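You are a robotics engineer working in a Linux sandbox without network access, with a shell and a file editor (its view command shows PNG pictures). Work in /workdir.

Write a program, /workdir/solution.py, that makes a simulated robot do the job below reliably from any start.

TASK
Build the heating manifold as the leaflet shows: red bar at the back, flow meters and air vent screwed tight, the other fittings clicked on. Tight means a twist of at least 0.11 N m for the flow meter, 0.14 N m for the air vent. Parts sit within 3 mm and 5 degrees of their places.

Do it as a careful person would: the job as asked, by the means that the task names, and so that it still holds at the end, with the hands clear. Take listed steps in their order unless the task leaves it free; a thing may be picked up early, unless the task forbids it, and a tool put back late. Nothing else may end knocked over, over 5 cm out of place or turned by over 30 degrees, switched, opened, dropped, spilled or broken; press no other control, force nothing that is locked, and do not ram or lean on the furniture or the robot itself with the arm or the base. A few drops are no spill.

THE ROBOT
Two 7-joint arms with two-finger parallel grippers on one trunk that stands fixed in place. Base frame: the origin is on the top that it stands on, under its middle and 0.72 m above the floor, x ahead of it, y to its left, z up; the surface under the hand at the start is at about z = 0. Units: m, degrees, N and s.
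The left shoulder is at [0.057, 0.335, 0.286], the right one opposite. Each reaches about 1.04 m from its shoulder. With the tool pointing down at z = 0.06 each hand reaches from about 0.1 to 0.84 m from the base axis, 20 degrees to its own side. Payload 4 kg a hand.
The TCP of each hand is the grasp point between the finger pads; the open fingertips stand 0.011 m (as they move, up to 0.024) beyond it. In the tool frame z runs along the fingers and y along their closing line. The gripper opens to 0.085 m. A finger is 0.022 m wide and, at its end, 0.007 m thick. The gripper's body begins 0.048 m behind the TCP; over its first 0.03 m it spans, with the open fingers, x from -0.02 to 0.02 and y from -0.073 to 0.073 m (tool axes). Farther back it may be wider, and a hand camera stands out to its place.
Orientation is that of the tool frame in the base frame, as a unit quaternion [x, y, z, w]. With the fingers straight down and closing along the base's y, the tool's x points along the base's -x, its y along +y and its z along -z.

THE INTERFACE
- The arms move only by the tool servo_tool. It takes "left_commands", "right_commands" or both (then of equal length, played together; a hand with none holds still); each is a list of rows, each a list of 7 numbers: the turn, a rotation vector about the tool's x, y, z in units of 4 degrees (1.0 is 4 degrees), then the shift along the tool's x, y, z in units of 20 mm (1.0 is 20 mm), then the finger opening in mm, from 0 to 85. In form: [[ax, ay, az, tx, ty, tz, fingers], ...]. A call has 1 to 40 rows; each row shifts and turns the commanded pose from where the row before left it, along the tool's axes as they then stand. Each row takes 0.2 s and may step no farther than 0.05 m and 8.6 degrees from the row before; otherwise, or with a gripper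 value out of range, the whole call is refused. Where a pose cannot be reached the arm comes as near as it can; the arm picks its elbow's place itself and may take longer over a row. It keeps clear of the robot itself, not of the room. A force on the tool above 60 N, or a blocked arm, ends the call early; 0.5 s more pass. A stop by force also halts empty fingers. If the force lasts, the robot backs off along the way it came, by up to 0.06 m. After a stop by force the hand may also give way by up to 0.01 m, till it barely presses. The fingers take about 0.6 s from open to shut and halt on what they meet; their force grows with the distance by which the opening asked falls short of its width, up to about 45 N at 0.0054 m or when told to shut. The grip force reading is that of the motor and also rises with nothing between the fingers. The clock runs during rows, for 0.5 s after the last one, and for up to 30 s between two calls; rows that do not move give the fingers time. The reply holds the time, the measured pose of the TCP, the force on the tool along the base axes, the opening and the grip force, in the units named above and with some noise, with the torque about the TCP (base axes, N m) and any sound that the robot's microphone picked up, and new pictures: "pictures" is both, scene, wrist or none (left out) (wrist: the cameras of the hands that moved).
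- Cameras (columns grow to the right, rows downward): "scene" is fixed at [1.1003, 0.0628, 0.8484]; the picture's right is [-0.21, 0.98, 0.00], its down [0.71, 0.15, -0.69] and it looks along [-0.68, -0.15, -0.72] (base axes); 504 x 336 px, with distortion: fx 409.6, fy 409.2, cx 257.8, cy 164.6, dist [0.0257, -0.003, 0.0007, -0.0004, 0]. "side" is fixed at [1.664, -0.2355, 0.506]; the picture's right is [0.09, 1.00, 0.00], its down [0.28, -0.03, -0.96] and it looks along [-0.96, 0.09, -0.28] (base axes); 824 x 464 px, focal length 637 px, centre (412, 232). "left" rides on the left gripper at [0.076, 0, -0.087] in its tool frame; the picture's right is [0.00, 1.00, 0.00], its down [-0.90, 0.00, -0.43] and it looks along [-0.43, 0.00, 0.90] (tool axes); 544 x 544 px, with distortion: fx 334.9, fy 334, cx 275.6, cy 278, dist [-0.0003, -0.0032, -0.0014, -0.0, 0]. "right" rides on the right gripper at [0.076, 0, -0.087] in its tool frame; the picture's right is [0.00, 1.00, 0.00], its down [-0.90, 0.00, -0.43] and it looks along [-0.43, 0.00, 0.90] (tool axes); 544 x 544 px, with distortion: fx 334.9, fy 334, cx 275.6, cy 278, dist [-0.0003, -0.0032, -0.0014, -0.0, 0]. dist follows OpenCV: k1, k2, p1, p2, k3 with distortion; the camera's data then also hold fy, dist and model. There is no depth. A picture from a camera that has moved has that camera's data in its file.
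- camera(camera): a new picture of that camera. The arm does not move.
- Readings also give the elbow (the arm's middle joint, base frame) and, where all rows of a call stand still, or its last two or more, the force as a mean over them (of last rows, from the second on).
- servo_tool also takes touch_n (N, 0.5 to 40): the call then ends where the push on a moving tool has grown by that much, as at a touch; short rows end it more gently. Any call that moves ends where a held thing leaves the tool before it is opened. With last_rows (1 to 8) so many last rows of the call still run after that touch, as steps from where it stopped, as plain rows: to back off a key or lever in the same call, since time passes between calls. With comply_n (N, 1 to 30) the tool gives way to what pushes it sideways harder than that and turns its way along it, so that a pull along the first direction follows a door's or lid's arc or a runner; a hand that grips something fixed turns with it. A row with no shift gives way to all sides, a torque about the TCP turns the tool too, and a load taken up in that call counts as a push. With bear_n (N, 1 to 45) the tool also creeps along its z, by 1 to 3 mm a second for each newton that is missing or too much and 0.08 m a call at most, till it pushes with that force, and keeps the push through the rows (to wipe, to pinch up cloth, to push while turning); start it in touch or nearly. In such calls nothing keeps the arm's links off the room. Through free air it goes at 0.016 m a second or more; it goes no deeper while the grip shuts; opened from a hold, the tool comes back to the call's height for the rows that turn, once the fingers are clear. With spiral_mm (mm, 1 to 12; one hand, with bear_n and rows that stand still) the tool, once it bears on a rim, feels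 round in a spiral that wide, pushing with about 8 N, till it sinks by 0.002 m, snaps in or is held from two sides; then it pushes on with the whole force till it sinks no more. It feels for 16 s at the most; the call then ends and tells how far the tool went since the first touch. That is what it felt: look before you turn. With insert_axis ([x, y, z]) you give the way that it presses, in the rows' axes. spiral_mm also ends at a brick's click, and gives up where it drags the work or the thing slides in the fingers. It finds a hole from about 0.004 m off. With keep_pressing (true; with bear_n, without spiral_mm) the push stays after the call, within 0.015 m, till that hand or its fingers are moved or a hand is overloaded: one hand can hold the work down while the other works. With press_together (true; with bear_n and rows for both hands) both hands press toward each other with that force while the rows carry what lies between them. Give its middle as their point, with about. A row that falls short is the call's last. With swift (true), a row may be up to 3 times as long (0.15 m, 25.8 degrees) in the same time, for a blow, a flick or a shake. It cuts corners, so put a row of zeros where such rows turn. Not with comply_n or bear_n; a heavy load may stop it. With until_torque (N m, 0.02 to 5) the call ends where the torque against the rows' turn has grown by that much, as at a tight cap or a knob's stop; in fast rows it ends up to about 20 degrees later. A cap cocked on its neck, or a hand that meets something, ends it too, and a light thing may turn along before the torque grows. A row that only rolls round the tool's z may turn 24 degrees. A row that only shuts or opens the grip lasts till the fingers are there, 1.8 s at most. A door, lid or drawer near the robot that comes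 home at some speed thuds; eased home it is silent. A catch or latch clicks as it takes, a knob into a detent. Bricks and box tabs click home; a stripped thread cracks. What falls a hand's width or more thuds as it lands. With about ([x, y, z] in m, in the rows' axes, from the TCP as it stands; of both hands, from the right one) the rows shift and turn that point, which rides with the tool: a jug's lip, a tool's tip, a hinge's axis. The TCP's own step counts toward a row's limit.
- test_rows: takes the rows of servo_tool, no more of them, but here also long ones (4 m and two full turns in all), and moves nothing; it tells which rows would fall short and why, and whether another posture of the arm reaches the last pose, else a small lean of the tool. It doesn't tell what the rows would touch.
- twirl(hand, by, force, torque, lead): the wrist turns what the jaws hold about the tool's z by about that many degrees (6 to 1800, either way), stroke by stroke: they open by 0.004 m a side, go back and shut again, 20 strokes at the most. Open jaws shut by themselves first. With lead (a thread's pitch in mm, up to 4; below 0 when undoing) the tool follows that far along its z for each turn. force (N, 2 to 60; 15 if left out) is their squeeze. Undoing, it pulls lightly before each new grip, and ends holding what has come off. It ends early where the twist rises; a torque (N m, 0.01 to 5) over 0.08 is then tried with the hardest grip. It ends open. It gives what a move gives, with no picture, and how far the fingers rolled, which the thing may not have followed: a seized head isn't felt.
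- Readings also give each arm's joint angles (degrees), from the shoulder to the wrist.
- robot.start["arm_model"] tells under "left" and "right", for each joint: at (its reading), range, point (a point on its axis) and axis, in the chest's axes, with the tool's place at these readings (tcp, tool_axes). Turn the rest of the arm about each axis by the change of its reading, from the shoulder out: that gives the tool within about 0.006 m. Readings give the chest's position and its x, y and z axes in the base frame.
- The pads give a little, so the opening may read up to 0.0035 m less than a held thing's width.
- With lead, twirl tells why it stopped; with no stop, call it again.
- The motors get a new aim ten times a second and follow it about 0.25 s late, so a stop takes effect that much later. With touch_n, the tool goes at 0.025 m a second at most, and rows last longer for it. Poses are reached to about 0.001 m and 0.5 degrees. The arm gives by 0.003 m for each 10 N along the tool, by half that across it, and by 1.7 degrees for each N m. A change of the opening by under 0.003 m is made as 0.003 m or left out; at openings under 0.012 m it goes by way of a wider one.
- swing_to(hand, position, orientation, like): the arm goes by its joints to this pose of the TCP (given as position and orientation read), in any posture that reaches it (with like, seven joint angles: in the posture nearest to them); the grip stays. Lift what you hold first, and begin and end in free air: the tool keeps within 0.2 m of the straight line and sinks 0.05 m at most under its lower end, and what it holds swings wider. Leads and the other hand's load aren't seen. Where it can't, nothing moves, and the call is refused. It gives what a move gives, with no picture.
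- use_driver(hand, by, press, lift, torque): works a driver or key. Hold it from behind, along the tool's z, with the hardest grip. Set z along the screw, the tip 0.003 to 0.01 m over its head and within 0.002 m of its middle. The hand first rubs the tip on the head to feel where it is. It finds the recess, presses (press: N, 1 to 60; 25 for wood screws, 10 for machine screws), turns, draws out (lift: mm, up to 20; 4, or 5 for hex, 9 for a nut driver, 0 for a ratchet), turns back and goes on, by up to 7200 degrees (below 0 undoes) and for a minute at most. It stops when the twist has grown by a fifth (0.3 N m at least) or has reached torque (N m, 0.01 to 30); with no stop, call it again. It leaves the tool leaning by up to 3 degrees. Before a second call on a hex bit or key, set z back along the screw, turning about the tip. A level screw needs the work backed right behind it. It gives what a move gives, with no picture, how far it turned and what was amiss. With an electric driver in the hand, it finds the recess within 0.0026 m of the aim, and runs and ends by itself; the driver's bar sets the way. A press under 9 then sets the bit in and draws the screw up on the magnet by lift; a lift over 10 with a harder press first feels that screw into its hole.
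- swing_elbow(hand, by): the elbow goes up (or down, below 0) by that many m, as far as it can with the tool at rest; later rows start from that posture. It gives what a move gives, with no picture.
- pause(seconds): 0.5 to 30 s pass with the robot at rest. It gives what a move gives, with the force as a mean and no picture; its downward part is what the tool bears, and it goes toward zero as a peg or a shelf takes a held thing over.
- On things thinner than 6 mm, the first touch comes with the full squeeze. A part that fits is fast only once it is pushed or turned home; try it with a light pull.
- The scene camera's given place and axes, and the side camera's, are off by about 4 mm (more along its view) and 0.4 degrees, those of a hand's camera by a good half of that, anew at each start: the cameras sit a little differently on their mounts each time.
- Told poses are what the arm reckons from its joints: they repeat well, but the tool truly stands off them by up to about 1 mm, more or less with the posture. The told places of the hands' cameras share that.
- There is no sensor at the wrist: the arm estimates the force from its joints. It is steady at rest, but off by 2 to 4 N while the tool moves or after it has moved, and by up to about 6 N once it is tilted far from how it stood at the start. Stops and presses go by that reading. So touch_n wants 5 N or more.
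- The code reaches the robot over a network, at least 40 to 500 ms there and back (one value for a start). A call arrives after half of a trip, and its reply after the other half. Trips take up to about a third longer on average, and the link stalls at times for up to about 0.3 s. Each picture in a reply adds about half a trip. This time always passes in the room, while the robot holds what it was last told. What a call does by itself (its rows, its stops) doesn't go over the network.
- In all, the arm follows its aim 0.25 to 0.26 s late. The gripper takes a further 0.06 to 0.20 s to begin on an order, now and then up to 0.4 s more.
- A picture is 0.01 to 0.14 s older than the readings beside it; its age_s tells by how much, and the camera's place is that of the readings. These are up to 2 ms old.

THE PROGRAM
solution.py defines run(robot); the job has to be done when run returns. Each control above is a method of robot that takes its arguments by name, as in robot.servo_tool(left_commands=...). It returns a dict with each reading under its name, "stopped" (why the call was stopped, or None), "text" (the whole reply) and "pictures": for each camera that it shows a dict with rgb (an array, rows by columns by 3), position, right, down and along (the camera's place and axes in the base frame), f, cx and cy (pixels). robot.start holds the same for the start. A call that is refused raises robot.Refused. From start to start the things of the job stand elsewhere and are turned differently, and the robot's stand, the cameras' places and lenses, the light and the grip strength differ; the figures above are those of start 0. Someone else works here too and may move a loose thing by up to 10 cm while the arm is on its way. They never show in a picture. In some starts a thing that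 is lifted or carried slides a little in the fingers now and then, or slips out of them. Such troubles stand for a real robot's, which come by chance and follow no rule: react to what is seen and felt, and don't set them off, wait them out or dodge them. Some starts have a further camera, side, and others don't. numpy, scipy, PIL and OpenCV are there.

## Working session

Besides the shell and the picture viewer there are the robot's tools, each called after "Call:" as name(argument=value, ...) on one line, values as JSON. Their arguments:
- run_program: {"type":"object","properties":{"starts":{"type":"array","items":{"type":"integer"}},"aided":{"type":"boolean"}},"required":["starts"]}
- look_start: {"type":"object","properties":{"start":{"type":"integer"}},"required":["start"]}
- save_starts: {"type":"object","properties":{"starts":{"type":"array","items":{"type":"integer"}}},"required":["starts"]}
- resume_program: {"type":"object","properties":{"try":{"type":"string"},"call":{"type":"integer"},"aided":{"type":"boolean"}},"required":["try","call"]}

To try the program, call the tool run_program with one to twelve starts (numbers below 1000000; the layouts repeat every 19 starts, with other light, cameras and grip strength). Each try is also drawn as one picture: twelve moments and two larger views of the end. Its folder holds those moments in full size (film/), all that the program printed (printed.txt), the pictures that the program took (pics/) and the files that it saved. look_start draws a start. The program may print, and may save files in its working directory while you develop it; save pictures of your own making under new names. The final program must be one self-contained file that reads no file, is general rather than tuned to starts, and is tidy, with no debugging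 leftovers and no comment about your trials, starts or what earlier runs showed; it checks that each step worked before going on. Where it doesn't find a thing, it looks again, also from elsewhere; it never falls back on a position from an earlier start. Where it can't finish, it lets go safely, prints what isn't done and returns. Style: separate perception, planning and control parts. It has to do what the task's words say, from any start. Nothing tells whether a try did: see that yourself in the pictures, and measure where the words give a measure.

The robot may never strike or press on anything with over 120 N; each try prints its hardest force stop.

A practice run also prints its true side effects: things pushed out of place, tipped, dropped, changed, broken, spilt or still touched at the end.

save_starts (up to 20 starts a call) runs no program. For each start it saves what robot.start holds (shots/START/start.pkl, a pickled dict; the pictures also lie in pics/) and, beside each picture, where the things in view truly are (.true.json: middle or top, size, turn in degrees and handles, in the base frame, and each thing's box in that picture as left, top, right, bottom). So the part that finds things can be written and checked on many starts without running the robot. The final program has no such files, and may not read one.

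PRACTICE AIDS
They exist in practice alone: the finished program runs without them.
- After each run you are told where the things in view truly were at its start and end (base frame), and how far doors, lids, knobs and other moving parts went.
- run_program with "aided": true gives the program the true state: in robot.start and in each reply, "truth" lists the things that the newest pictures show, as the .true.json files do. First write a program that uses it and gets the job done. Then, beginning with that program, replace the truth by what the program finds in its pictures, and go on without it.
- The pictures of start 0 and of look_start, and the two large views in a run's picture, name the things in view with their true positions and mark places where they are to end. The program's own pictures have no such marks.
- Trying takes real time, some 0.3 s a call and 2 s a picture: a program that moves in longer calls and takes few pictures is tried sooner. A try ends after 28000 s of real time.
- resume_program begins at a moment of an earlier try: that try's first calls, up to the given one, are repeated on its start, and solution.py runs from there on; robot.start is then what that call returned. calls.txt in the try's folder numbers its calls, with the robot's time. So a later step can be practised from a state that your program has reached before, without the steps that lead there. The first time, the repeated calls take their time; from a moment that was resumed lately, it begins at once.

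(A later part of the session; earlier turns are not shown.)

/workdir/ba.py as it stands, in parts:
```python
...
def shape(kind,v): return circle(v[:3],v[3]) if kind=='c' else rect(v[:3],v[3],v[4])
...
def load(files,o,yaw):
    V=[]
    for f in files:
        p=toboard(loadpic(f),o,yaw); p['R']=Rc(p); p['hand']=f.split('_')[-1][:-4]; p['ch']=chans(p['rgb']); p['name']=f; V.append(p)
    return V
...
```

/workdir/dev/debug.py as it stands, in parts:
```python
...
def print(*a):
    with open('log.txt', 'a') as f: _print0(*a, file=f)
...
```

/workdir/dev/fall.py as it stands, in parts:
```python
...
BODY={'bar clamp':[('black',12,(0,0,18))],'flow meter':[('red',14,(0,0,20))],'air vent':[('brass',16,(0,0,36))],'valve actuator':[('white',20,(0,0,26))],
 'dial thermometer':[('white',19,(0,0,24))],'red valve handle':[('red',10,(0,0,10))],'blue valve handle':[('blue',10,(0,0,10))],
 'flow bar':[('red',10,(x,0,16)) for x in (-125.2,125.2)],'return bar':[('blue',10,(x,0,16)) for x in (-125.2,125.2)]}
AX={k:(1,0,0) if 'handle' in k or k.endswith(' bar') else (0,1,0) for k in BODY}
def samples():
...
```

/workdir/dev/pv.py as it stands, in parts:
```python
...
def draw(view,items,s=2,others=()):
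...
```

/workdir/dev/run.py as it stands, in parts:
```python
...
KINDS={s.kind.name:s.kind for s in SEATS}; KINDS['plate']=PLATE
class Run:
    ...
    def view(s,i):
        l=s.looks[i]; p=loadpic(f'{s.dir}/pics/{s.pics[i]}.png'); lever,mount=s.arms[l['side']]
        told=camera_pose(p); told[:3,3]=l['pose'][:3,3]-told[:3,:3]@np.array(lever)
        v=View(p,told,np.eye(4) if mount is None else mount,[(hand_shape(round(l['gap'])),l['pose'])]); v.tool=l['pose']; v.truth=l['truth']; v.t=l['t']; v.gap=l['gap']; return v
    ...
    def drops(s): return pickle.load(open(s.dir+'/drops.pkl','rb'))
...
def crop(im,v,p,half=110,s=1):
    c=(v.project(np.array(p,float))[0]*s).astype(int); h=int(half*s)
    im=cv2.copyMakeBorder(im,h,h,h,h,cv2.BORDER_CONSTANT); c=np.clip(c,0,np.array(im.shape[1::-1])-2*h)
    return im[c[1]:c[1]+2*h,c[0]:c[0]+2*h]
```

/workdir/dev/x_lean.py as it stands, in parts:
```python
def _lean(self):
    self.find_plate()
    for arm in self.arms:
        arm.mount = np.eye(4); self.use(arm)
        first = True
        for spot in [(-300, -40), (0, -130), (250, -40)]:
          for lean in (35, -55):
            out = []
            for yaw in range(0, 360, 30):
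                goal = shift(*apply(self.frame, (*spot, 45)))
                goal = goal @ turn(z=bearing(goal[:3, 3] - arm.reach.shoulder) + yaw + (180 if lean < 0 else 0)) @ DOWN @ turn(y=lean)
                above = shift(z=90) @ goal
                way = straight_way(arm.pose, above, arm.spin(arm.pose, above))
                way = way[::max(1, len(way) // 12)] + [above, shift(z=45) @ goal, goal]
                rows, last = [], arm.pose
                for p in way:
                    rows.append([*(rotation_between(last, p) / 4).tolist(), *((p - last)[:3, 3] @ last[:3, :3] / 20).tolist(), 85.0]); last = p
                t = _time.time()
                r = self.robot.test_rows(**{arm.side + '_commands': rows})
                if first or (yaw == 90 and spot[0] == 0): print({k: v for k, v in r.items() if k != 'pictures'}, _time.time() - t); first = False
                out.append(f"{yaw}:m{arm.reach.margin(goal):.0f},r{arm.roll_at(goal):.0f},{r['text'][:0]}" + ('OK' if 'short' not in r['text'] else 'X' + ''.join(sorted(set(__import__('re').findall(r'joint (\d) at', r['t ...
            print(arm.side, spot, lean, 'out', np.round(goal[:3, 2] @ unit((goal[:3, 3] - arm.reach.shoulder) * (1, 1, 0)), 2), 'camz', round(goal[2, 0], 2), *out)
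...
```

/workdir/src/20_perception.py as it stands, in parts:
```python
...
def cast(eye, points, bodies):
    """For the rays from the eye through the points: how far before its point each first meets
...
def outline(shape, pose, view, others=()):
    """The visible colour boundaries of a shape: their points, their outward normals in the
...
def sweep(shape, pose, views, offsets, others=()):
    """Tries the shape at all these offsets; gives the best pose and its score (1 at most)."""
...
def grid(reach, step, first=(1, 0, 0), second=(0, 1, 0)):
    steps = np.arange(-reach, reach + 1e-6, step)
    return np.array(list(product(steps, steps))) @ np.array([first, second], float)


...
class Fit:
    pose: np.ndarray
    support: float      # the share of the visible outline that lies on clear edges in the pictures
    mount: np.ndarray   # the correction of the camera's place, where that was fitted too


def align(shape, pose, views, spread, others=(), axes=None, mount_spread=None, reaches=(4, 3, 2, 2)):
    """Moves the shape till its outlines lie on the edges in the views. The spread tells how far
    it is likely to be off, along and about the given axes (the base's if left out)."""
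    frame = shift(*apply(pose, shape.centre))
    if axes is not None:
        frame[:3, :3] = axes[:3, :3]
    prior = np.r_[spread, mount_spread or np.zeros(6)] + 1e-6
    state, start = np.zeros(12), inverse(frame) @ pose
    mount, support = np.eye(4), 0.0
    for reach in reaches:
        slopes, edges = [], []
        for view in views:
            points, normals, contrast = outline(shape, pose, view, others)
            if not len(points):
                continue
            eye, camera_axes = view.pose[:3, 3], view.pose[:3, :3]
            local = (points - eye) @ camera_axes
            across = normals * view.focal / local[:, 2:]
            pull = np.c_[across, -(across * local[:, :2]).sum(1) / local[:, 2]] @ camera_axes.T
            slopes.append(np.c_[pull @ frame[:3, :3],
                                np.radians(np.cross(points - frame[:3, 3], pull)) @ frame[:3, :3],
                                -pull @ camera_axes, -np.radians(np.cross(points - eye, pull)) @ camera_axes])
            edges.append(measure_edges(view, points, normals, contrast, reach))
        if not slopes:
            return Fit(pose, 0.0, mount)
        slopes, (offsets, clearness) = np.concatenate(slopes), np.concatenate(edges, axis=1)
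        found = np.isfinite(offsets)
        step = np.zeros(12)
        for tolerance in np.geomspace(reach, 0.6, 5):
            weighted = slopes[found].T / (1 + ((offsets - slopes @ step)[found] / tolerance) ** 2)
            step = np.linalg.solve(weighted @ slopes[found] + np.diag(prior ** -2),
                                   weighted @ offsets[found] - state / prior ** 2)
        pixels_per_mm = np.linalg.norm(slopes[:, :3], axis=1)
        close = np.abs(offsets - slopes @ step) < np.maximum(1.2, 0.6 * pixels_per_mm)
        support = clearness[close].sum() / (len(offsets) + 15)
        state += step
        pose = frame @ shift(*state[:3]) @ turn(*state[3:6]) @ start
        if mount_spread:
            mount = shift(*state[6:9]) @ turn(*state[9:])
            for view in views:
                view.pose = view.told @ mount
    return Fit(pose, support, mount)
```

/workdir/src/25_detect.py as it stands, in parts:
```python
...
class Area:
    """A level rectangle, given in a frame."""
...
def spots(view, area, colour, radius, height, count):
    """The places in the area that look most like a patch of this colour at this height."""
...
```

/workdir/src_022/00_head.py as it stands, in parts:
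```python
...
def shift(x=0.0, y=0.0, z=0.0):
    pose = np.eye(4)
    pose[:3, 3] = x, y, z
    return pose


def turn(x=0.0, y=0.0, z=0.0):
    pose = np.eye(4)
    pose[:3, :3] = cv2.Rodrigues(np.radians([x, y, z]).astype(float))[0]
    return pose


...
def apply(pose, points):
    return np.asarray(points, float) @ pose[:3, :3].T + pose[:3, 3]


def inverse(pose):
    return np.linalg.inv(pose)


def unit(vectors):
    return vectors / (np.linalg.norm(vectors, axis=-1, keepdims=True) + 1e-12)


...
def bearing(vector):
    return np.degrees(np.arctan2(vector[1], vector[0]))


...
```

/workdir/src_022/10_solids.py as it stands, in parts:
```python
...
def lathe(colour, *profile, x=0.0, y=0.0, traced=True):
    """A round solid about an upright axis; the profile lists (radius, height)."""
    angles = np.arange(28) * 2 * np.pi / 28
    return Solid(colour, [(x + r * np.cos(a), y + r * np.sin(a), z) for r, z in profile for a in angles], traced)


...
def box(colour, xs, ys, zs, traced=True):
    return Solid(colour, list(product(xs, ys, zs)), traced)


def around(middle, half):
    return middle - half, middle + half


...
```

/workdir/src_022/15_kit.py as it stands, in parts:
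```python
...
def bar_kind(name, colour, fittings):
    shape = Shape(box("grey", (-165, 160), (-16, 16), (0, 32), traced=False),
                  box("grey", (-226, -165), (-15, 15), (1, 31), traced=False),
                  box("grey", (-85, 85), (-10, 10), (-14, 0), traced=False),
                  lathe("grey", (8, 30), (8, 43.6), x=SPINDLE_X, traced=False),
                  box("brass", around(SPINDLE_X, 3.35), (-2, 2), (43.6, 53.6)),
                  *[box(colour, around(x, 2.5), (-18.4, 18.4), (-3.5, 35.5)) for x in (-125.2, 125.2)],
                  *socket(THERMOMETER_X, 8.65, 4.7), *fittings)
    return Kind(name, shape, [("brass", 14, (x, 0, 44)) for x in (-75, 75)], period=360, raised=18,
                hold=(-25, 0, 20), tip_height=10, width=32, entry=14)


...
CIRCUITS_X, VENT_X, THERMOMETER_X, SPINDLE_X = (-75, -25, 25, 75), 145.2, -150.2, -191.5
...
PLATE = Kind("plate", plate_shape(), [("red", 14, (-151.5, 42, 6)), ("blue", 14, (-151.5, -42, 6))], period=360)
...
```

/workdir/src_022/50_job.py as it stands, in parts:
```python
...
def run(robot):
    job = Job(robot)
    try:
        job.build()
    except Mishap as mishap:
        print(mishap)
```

```bash
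cd /workdir && grep -v "^    [lr] t" runs/025_start0/log.txt | cut -c1-900
```

```text
  DET plate 0.4s (347.7,-63.1,18.0|135.6|-0.0,0.0)
{'stopped': None, 'text': 'left hand would fall short: row 10, 11, 12, 13, 14, 15, 16, 17 (row 10: joint 4 at its end (1 is at the shoulder); short by 0.015 m and 7.0 degrees; no clear posture reaches the last pose from here)', 'left hand would fall short': 'row 10, 11, 12, 13, 14, 15, 16, 17 (row 10: joint 4 at its end (1 is at the shoulder); short by 0.015 m and 7.0 degrees; no clear posture reaches the last pose from here)', 'truth': [{'name': 'flow bar', 'centre': [0.447, 0.009, 0.056], 'size': [0.389, 0.038, 0.068], 'yaw': 135.0, 'tilt': 0, 'foot_top_z': [0.022, 0.09]}, {'name': 'return bar', 'centre': [0.498, 0.06, 0.056], 'size': [0.389, 0.038, 0.068], 'yaw': 135.0, 'tilt': 0, 'foot_top_z': [0.022, 0.09]}, {'name': 'bar clamp', 'centre': [0.608, -0.17, 0.031], 'size': [0.018, 0.048, 0.026], 'yaw': 135.0, 'tilt': 0, 'foot_top_z': [0.018, 0.044]}, {'name': 'bar clamp', 'centre': [0.
left (-300, -40) 35 out -0.5 camz 0.57 0:m-229,r158,X4 30:m-209,r133,X4 60:m-154,r108,X4 90:m-71,r81,X4 120:m20,r50,OK 150:m96,r16,OK 180:m126,r-22,OK 210:m96,r-60,OK 240:m20,r-94,OK 270:m-71,r-125,X4 300:m-154,r-152,X4 330:m-209,r-177,X4
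left (-300, -40) -55 out -0.71 camz -0.82 0:m-307,r-22,X6 30:m-281,r-45,X6 60:m-206,r-68,X6 90:m-94,r-94,X6 120:m37,r-124,X 150:m151,r-159,OK 180:m198,r158,OK 210:m151,r115,OK 240:m37,r80,X 270:m-94,r50,X6 300:m-206,r24,X6 330:m-281,r1,X6
{'stopped': None, 'text': 'every row is in reach', 'every row is in reach': '', 'truth': [{'name': 'flow bar', 'centre': [0.447, 0.009, 0.056], 'size': [0.389, 0.038, 0.068], 'yaw': 135.0, 'tilt': 0, 'foot_top_z': [0.022, 0.09]}, {'name': 'return bar', 'centre': [0.498, 0.06, 0.056], 'size': [0.389, 0.038, 0.068], 'yaw': 135.0, 'tilt': 0, 'foot_top_z': [0.022, 0.09]}, {'name': 'bar clamp', 'centre': [0.608, -0.17, 0.031], 'size': [0.018, 0.048, 0.026], 'yaw': 135.0, 'tilt': 0, 'foot_top_z': [0.018, 0.044]}, {'name': 'bar clamp', 'centre': [0.642, -0.204, 0.031], 'size': [0.018, 0.048, 0.026], 'yaw': 135.0, 'tilt': 0, 'foot_top_z': [0.018, 0.044]}, {'name': 'bar clamp', 'centre': [0.676, -0.238, 0.031], 'size': [0.018, 0.048, 0.026], 'yaw': 135.0, 'tilt': 0, 'foot_top_z': [0.018, 0.044]}, {'name': 'bar clamp', 'centre': [0.71, -0.272, 0.031], 'size': [0.018, 0.048, 0.026], 'yaw': 135.0, '
left (0, -130) 35 out -0.5 camz 0.57 0:m69,r158,OK 30:m87,r136,OK 60:m138,r113,OK 90:m216,r88,OK 120:m158,r59,OK 150:m76,r23,OK 180:m41,r-22,OK 210:m76,r-67,OK 240:m158,r-103,OK 270:m216,r-132,OK 300:m138,r-157,OK 330:m87,r-180,OK
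{'stopped': None, 'text': 'every row is in reach', 'every row is in reach': '', 'truth': [{'name': 'flow bar', 'centre': [0.447, 0.009, 0.056], 'size': [0.389, 0.038, 0.068], 'yaw': 135.0, 'tilt': 0, 'foot_top_z': [0.022, 0.09]}, {'name': 'return bar', 'centre': [0.498, 0.06, 0.056], 'size': [0.389, 0.038, 0.068], 'yaw': 135.0, 'tilt': 0, 'foot_top_z': [0.022, 0.09]}, {'name': 'bar clamp', 'centre': [0.608, -0.17, 0.031], 'size': [0.018, 0.048, 0.026], 'yaw': 135.0, 'tilt': 0, 'foot_top_z': [0.018, 0.044]}, {'name': 'bar clamp', 'centre': [0.642, -0.204, 0.031], 'size': [0.018, 0.048, 0.026], 'yaw': 135.0, 'tilt': 0, 'foot_top_z': [0.018, 0.044]}, {'name': 'bar clamp', 'centre': [0.676, -0.238, 0.031], 'size': [0.018, 0.048, 0.026], 'yaw': 135.0, 'tilt': 0, 'foot_top_z': [0.018, 0.044]}, {'name': 'bar clamp', 'centre': [0.71, -0.272, 0.031], 'size': [0.018, 0.048, 0.026], 'yaw': 135.0, '
left (0, -130) -55 out -0.71 camz -0.82 0:m-9,r-22,X6 30:m14,r-42,X6 60:m79,r-62,OK 90:m182,r-85,OK 120:m153,r-111,OK 150:m27,r-147,OK 180:m-35,r158,X4 210:m27,r103,OK 240:m153,r67,OK 270:m182,r41,OK 300:m79,r18,OK 330:m14,r-2,X6
left (250, -40) 35 out -0.5 camz 0.57 0:m147,r158,OK 30:m133,r141,OK 60:m92,r123,OK 90:m28,r105,OK 120:m-55,r84,X4 150:m-147,r54,X4 180:m-208,r-22,X4 210:m-147,r-98,X4 240:m-55,r-128,X 270:m28,r-149,OK 300:m92,r-167,OK 330:m133,r175,OK
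left (250, -40) -55 out -0.71 camz -0.82 0:m223,r-22,OK 30:m206,r-37,OK 60:m157,r-51,OK 90:m79,r-65,OK 120:m-23,r-79,OK 150:m-142,r-91,X4 180:m-256,r-22,X4 210:m-142,r47,X4 240:m-23,r35,OK 270:m79,r21,X 300:m157,r7,OK 330:m206,r-7,OK
{'stopped': None, 'text': 'right hand would fall short: row 18 (row 18: joint 6, 7 at its end (1 is at the shoulder); short by 0.006 m and 1.0 degrees; another posture of the arm reaches the last pose)', 'right hand would fall short': 'row 18 (row 18: joint 6, 7 at its end (1 is at the shoulder); short by 0.006 m and 1.0 degrees; another posture of the arm reaches the last pose)', 'truth': [{'name': 'flow bar', 'centre': [0.447, 0.009, 0.056], 'size': [0.389, 0.038, 0.068], 'yaw': 135.0, 'tilt': 0, 'foot_top_z': [0.022, 0.09]}, {'name': 'return bar', 'centre': [0.498, 0.06, 0.056], 'size': [0.389, 0.038, 0.068], 'yaw': 135.0, 'tilt': 0, 'foot_top_z': [0.022, 0.09]}, {'name': 'bar clamp', 'centre': [0.608, -0.17, 0.031], 'size': [0.018, 0.048, 0.026], 'yaw': 135.0, 'tilt': 0, 'foot_top_z': [0.018, 0.044]}, {'name': 'bar clamp', 'centre': [0.642, -0.204, 0.031], 'size': [0.018, 0.048, 0.02
right (-300, -40) 35 out -0.5 camz 0.57 0:m19,r-158,X 30:m37,r179,OK 60:m89,r156,OK 90:m168,r130,OK 120:m206,r101,OK 150:m126,r65,OK 180:m92,r22,OK 210:m126,r-21,OK 240:m206,r-57,OK 270:m168,r-86,OK 300:m89,r-112,OK 330:m37,r-135,OK
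right (-300, -40) -55 out -0.71 camz -0.82 0:m-60,r22,X6 30:m-36,r1,X6 60:m31,r-20,OK 90:m136,r-43,OK 120:m197,r-70,OK 150:m74,r-106,OK 180:m16,r-158,OK 210:m74,r150,OK 240:m197,r114,OK 270:m136,r87,OK 300:m31,r64,X6 330:m-36,r43,X6
{'stopped': None, 'text': 'every row is in reach', 'every row is in reach': '', 'truth': [{'name': 'flow bar', 'centre': [0.447, 0.009, 0.056], 'size': [0.389, 0.038, 0.068], 'yaw': 135.0, 'tilt': 0, 'foot_top_z': [0.022, 0.09]}, {'name': 'return bar', 'centre': [0.498, 0.06, 0.056], 'size': [0.389, 0.038, 0.068], 'yaw': 135.0, 'tilt': 0, 'foot_top_z': [0.022, 0.09]}, {'name': 'bar clamp', 'centre': [0.608, -0.17, 0.031], 'size': [0.018, 0.048, 0.026], 'yaw': 135.0, 'tilt': 0, 'foot_top_z': [0.018, 0.044]}, {'name': 'bar clamp', 'centre': [0.642, -0.204, 0.031], 'size': [0.018, 0.048, 0.026], 'yaw': 135.0, 'tilt': 0, 'foot_top_z': [0.018, 0.044]}, {'name': 'bar clamp', 'centre': [0.676, -0.238, 0.031], 'size': [0.018, 0.048, 0.026], 'yaw': 135.0, 'tilt': 0, 'foot_top_z': [0.018, 0.044]}, {'name': 'bar clamp', 'centre': [0.71, -0.272, 0.031], 'size': [0.018, 0.048, 0.026], 'yaw': 135.0, '
right (0, -130) 35 out -0.5 camz 0.57 0:m31,r-158,OK 30:m49,r179,OK 60:m101,r156,OK 90:m179,r131,OK 120:m194,r101,OK 150:m114,r65,OK 180:m79,r22,OK 210:m114,r-21,OK 240:m194,r-57,OK 270:m179,r-87,OK 300:m101,r-112,OK 330:m49,r-135,OK
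{'stopped': None, 'text': 'every row is in reach', 'every row is in reach': '', 'truth': [{'name': 'flow bar', 'centre': [0.447, 0.009, 0.056], 'size': [0.389, 0.038, 0.068], 'yaw': 135.0, 'tilt': 0, 'foot_top_z': [0.022, 0.09]}, {'name': 'return bar', 'centre': [0.498, 0.06, 0.056], 'size': [0.389, 0.038, 0.068], 'yaw': 135.0, 'tilt': 0, 'foot_top_z': [0.022, 0.09]}, {'name': 'bar clamp', 'centre': [0.608, -0.17, 0.031], 'size': [0.018, 0.048, 0.026], 'yaw': 135.0, 'tilt': 0, 'foot_top_z': [0.018, 0.044]}, {'name': 'bar clamp', 'centre': [0.642, -0.204, 0.031], 'size': [0.018, 0.048, 0.026], 'yaw': 135.0, 'tilt': 0, 'foot_top_z': [0.018, 0.044]}, {'name': 'bar clamp', 'centre': [0.676, -0.238, 0.031], 'size': [0.018, 0.048, 0.026], 'yaw': 135.0, 'tilt': 0, 'foot_top_z': [0.018, 0.044]}, {'name': 'bar clamp', 'centre': [0.71, -0.272, 0.031], 'size': [0.018, 0.048, 0.026], 'yaw': 135.0, '
right (0, -130) -55 out -0.71 camz -0.82 0:m-48,r22,X6 30:m-25,r2,X6 60:m43,r-19,OK 90:m147,r-42,OK 120:m187,r-69,OK 150:m63,r-106,OK 180:m3,r-158,OK 210:m63,r150,OK 240:m187,r113,OK 270:m147,r86,OK 300:m43,r63,X6 330:m-25,r42,X6
right (250, -40) 35 out -0.5 camz 0.57 0:m62,r-158,OK 30:m80,r180,X 60:m131,r157,X 90:m209,r132,OK 120:m165,r103,OK 150:m83,r67,OK 180:m48,r22,OK 210:m83,r-23,OK 240:m165,r-59,OK 270:m209,r-88,OK 300:m131,r-113,OK 330:m80,r-136,OK
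right (250, -40) -55 out -0.71 camz -0.82 0:m-16,r22,X6 30:m6,r2,X 60:m73,r-19,X 90:m175,r-41,OK 120:m159,r-67,OK 150:m34,r-103,X 180:m-28,r-158,OK 210:m34,r147,OK 240:m159,r111,OK 270:m175,r85,OK 300:m73,r63,OK 330:m6,r42,X6
```

```bash
cd /workdir && cat > dev/fall5.py <<'E'
exec(open('/workdir/dev/run.py').read())
res={}
for p in (0,1): res.update(pickle.load(open(f'/workdir/v/fall{p}.pkl','rb')))
rows=[]
for a in sys.argv[1:]:
    rn,k,j=a.split(','); rn=('024' if rn[0]=='b' else '021')+'_start'+rn.lstrip('b'); k=int(k)
    R=Run(rn); d=R.drops()[k]; kind=KINDS[d['kind']]; pose,s=res[rn,k][0][int(j)]
    views=[R.view(d['first']+i) for i in range(3)]
    f=align(kind.shape,pose,views,[5,5,5,10,10,10],reaches=(3,2,2)); pose=f.pose; print(a,round(f.support,2))
    c=apply(pose,kind.shape.centre)
    h=130 if kind.name.endswith(' bar') else 40; sc=200/h
    rows.append(np.hstack([cv2.resize(crop(draw(v,[(kind.shape,pose)],sc),v,c,h,sc),(400,400)) for v in views]))
cv2.imwrite('/workdir/v/a.png',np.vstack(rows))
E
python dev/fall5.py 4,2,2 b4,0,0
```

```text
4,2,2 0.54
b4,0,0 0.73
```

View /workdir/v/a.png

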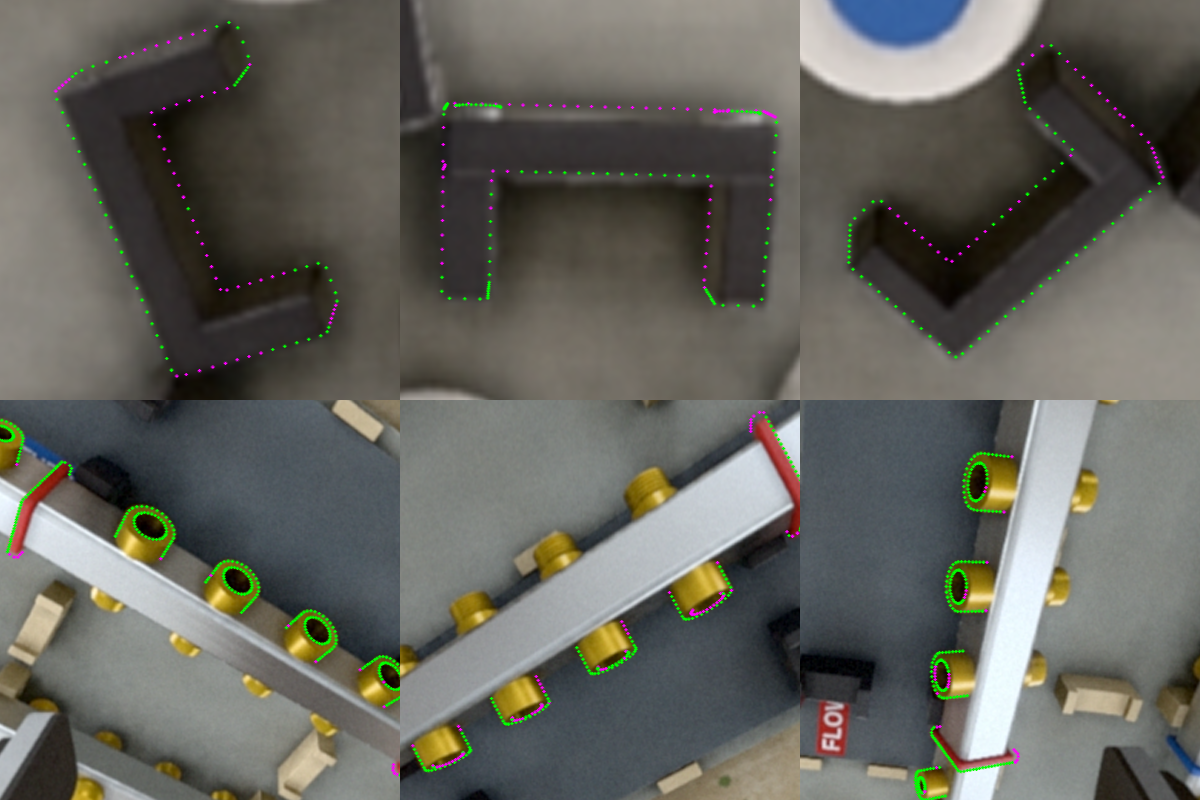

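```bash
cd /workdir && python - <<'E'
p='src/15_kit.py'; s=open(p).read()
s=s.replace('''                  box("grey", (-85, 85), (-10, 10), (-14, 0), traced=False),
''','''                  *[lathe("brass", (9.5, -14), (9.5, 0), x=x) for x in CIRCUITS_X],
''')
open(p,'w').write(s)
p='src/20_perception.py'; s=open(p).read()
s=s.replace('''    support: float      # the share of the visible outline that lies on clear edges in the pictures
''','''    support: float      # the share of the visible outline that lies on clear edges in the pictures
    evidence: float     # the number of its points that do
''')
s=s.replace("mount, support = np.eye(4), 0.0","mount = np.eye(4)").replace("return Fit(pose, 0.0, mount)","return Fit(pose, 0.0, 0.0, mount)")
s=s.replace("        support = clearness[close].sum() / (len(offsets) + 15)\n","        evidence = clearness[close].sum()\n").replace("return Fit(pose, support, mount)","return Fit(pose, evidence / (len(offsets) + 15), evidence, mount)")
open(p,'w').write(s)
E
cat > dev/fall2.py <<'E'
exec(open('/workdir/dev/fall.py').read())
def unexplained(view, points, others):
    return points[cast(view.pose[:3,3], points, [*others,*view.blockers])[0] < 0] if len(points) else points
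def attitudes(kind):
    axis=np.array(AX[kind.name])
    for tilt in range(0,181,20):
        count = 24 if kind.period else max(1,round(24*np.sin(np.radians(tilt))))
        for yaw in np.arange(count)*360/count:
            yield turn(z=yaw)@turn(*tilt*axis)
def fallen_guesses(kind, view, area, height, others):
    marks=BODY[kind.name]; colour,radius,_=marks[0]; places=np.array([m[2] for m in marks],float)
    found=unexplained(view,spots(view,area,colour,radius,height,60),[o for o in others if o[0] is not PLATE.shape])
    if len(marks)==1:
        return [[shift(*s)@a@shift(*-places[0]) for a in attitudes(kind)] for s in found[:6]]
    span=np.linalg.norm(places[1]-places[0])
    return [[shift(*(a+b)/2)@turn(z=bearing(b-a))@turn(x=roll)@shift(*-places.mean(0)) for roll in range(0,360,15)] for a,b in product(found[:10],repeat=2) if abs(np.linalg.norm(b-a)/span-1)<0.12]
def detect_fallen(kind,views,area,others,log=None):
    fits=[]; spread=[5,5,5,10,10,10]
    for view in views:
        for height in HEIGHTS:
          for poses in fallen_guesses(kind,view,area,height,others):
            swept=sorted((sweep(kind.shape,p,[view],grid(9,1.5)) for p in poses),key=lambda x:-x[1]*len(outline(kind.shape,x[0],view)[0]))[:4]
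            for p,s in swept:
                f=align(kind.shape,p,[view],spread,reaches=(5,4,3))
                if f.support<0.2: continue
                ray=unit(apply(f.pose,kind.shape.centre)-view.pose[:3,3])
                p2,s2=sweep(kind.shape,f.pose,views,np.outer(np.arange(-50,40,1.5),ray))
                f2=align(kind.shape,p2,views,spread,reaches=(5,4,3,2,2))
                if f2.support>0.25:
                    f3=align(kind.shape,f2.pose,views,spread,others,reaches=(2,2))
                    fits.append((f3.pose,f2.support,f3.support,f3.evidence))
    return fits
HEIGHTS=[38]
res={}
part=int(sys.argv[1])
for n,(rn,k,R,d,T) in enumerate(samples()):
    if n%2!=part: continue
    kind=KINDS[d['kind']]; views=[R.view(d['first']+i) for i in range(3)]
    others=[(KINDS[n].shape,p) for n,p in d['parts']]
    c=apply(inverse(R.F),d['spot']); h=250 if len(BODY[kind.name])>1 else 160
    t=time.time()
    fits=detect_fallen(kind,views,Area(R.F,around(c[0],h),around(c[1],h)),others)
    res[rn,k]=(fits,T,time.time()-t)
    pickle.dump(res,open(f'/workdir/v/fall{part}.pkl','wb'))
E
cat > dev/fall3.py <<'E'
exec(open('/workdir/dev/run.py').read())
res={}
for p in (0,1): res.update(pickle.load(open(f'/workdir/v/fall{p}.pkl','rb')))
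runs={}; seen=set(); rows={}; keep={}
for (rn,k),(fits,T,t) in sorted(res.items()):
    R=runs.setdefault(rn,None) or Run(rn); runs[rn]=R; d=R.drops()[k]; kind=KINDS[d['kind']]
    mid=lambda p:apply(p,kind.shape.centre)
    fits=[f for f in fits if apply(f[0],kind.shape.corners)[:,2].min()>-4 and not any(n==kind.name and np.linalg.norm(mid(p)-mid(f[0]))<20 for n,p in d['parts'])]
    best=[]
    for f in sorted(fits,key=lambda f:-f[3]*f[2]):
        if all(np.linalg.norm(mid(g[0])-mid(f[0]))>30 for g in best): best.append(f)
    keep[rn,k]=([(f[0],f[2]) for f in best],)
    hit=set()
    for j,(pose,s0,s,e) in enumerate(best):
        c=apply(pose,(-32.2,0,20) if kind.name.endswith(' bar') else (0,0,kind.shape.height/2)); tilt=np.degrees(np.arccos(np.clip(pose[2,2],-1,1)))
        m=[(np.linalg.norm(c-cc),tt,i) for i,(cc,tt) in enumerate(T)]; m=min(m) if m else (999,0,0)
        ok=m[0]<5 and abs(m[1]-tilt)<6
        if ok: hit.add(m[2])
        tag=('b' if rn.startswith('024') else '')+f"{rn[9:]},{k},{j}"
        if ok: rows.setdefault((kind.name,'true'),[]).append((s,f"{s:.2f}/{e:.0f}"))
        elif s>0.4: rows.setdefault((kind.name,'false'),[]).append((s,f"{tag}:{s0:.2f},{s:.2f}/{e:.0f}t{tilt:.0f}z{apply(pose,kind.shape.corners)[:,2].min():.0f}"+(f"(t{m[1]}d{m[0]:.0f})" if m[0]<25 else '')))
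    for i,(cc,tt) in enumerate(T):
        key=(rn,tuple(cc.round()))
        if key not in seen and i not in hit: rows.setdefault((kind.name,'missed'),[]).append((0,f"{rn[9:]},{k}:t{tt}z{cc[2]:.0f}"))
        seen.add(key)
for k,v in sorted(rows.items()): print(k,len(v),*[x for _,x in sorted(v,reverse=k[1]!='true')[:12]])
pickle.dump(keep,open('/workdir/v/keep.pkl','wb'))
E
sed -i "s/^for p in (0,1): res.update.*/res=pickle.load(open('\/workdir\/v\/keep.pkl','rb'))/" dev/fall4.py dev/fall5.py
export OMP_NUM_THREADS=1 OPENBLAS_NUM_THREADS=1; (python dev/fall2.py 0 & python dev/fall2.py 1; wait) 2>&1 | tail -5; python dev/fall3.py
```

```text
('air vent', 'false') 4 16,8,0:0.66,0.67/189t0z19 0,8,0:0.65,0.65/176t0z20 2,7,0:0.62,0.62/170t1z31 4,7,0:0.58,0.59/158t89z31
('bar clamp', 'false') 22 16,2,0:0.82,0.84/409t11z16(t0d3) 16,1,1:0.57,0.60/257t17z16(t0d2) 4,0,0:0.57,0.58/107t136z4 0,0,0:0.30,0.52/126t26z23 16,1,2:0.37,0.51/104t178z18 16,3,2:0.52,0.51/251t1z18(t0d13) 16,3,5:0.41,0.50/109t167z13 4,2,1:0.49,0.50/166t108z7(t90d7) 2,1,0:0.47,0.50/159t163z14(t151d5) 4,0,1:0.32,0.48/99t8z12 0,0,2:0.46,0.46/102t172z7 0,0,1:0.27,0.45/106t9z22
('bar clamp', 'missed') 9 4,2:t90z27 4,0:t90z48 2,3:t0z31 2,3:t0z31 2,1:t151z34 2,0:t0z31 16,3:t0z31 16,0:t0z31 0,0:t0z37
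('bar clamp', 'true') 13 0.73/345 0.83/400 0.83/396 0.87/226 0.88/293 0.89/439 0.92/446 0.92/423 0.92/447 0.93/472 0.94/476 0.94/451
('blue valve handle', 'false') 3 16,16,0:0.85,0.85/177t12z42 4,15,0:0.79,0.79/159t0z18 2,15,0:0.75,0.75/169t90z18
('dial thermometer', 'false') 8 0,13,0:0.72,0.72/253t37z32 0,14,0:0.67,0.68/246t39z30 4,13,0:0.63,0.62/220t0z40 16,14,0:0.58,0.61/220t9z18(t0d1) 2,12,0:0.60,0.58/212t1z20 4,12,0:0.53,0.55/189t21z22 4,13,2:0.49,0.48/131t24z20 16,13,0:0.38,0.40/124t66z23
('dial thermometer', 'missed') 1 16,14:t0z31
('dial thermometer', 'true') 3 0.60/216 0.63/229 0.65/203
('flow bar', 'false') 5 b3,0,1:0.65,0.66/926t58z26 b4,0,1:0.66,0.64/844t68z44 b5,0,1:0.57,0.58/813t53z24 b0,0,1:0.54,0.55/824t75z17 b1,0,1:0.54,0.55/654t73z35
('flow bar', 'true') 5 0.60/712 0.63/947 0.64/908 0.70/959 0.73/1019
('flow meter', 'false') 4 16,5,2:0.49,0.49/55t58z17 16,4,1:0.42,0.47/121t77z19 2,5,2:0.44,0.45/119t79z17 2,6,3:0.42,0.43/113t79z17
('flow meter', 'missed') 1 4,5:t0z104
('flow meter', 'true') 32 0.71/200 0.71/185 0.73/185 0.75/119 0.79/241 0.80/120 0.80/188 0.80/205 0.81/246 0.82/234 0.84/223 0.84/222
('red valve handle', 'true') 4 0.72/151 0.75/166 0.82/167 0.83/175
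('return bar', 'false') 4 b4,1,1:0.67,0.67/516t47z26 b6,0,0:0.53,0.54/478t124z21 b6,0,1:0.51,0.52/482t124z21(t54d9) b0,1,0:0.43,0.43/331t139z23
('return bar', 'missed') 3 6,0:t54z52 5,1:t90z-701 16,0:t68z60
('return bar', 'true') 2 0.43/332 0.77/708
('valve actuator', 'false') 8 0,11,5:0.45,0.45/32t104z21 16,9,3:0.37,0.43/48t135z35 16,9,5:0.28,0.42/26t108z25 0,11,3:0.42,0.42/68t113z-0 16,12,3:0.42,0.41/99t153z-2 16,9,1:0.40,0.41/75t132z-0 16,11,2:0.31,0.40/82t88z31 0,12,4:0.40,0.40/72t43z12
('valve actuator', 'missed') 2 2,11:t0z44 16,12:t0z44
('valve actuator', 'true') 34 0.78/142 0.78/218 0.81/219 0.81/201 0.81/308 0.82/242 0.82/275 0.83/195 0.84/211 0.84/216 0.87/309 0.87/339
```

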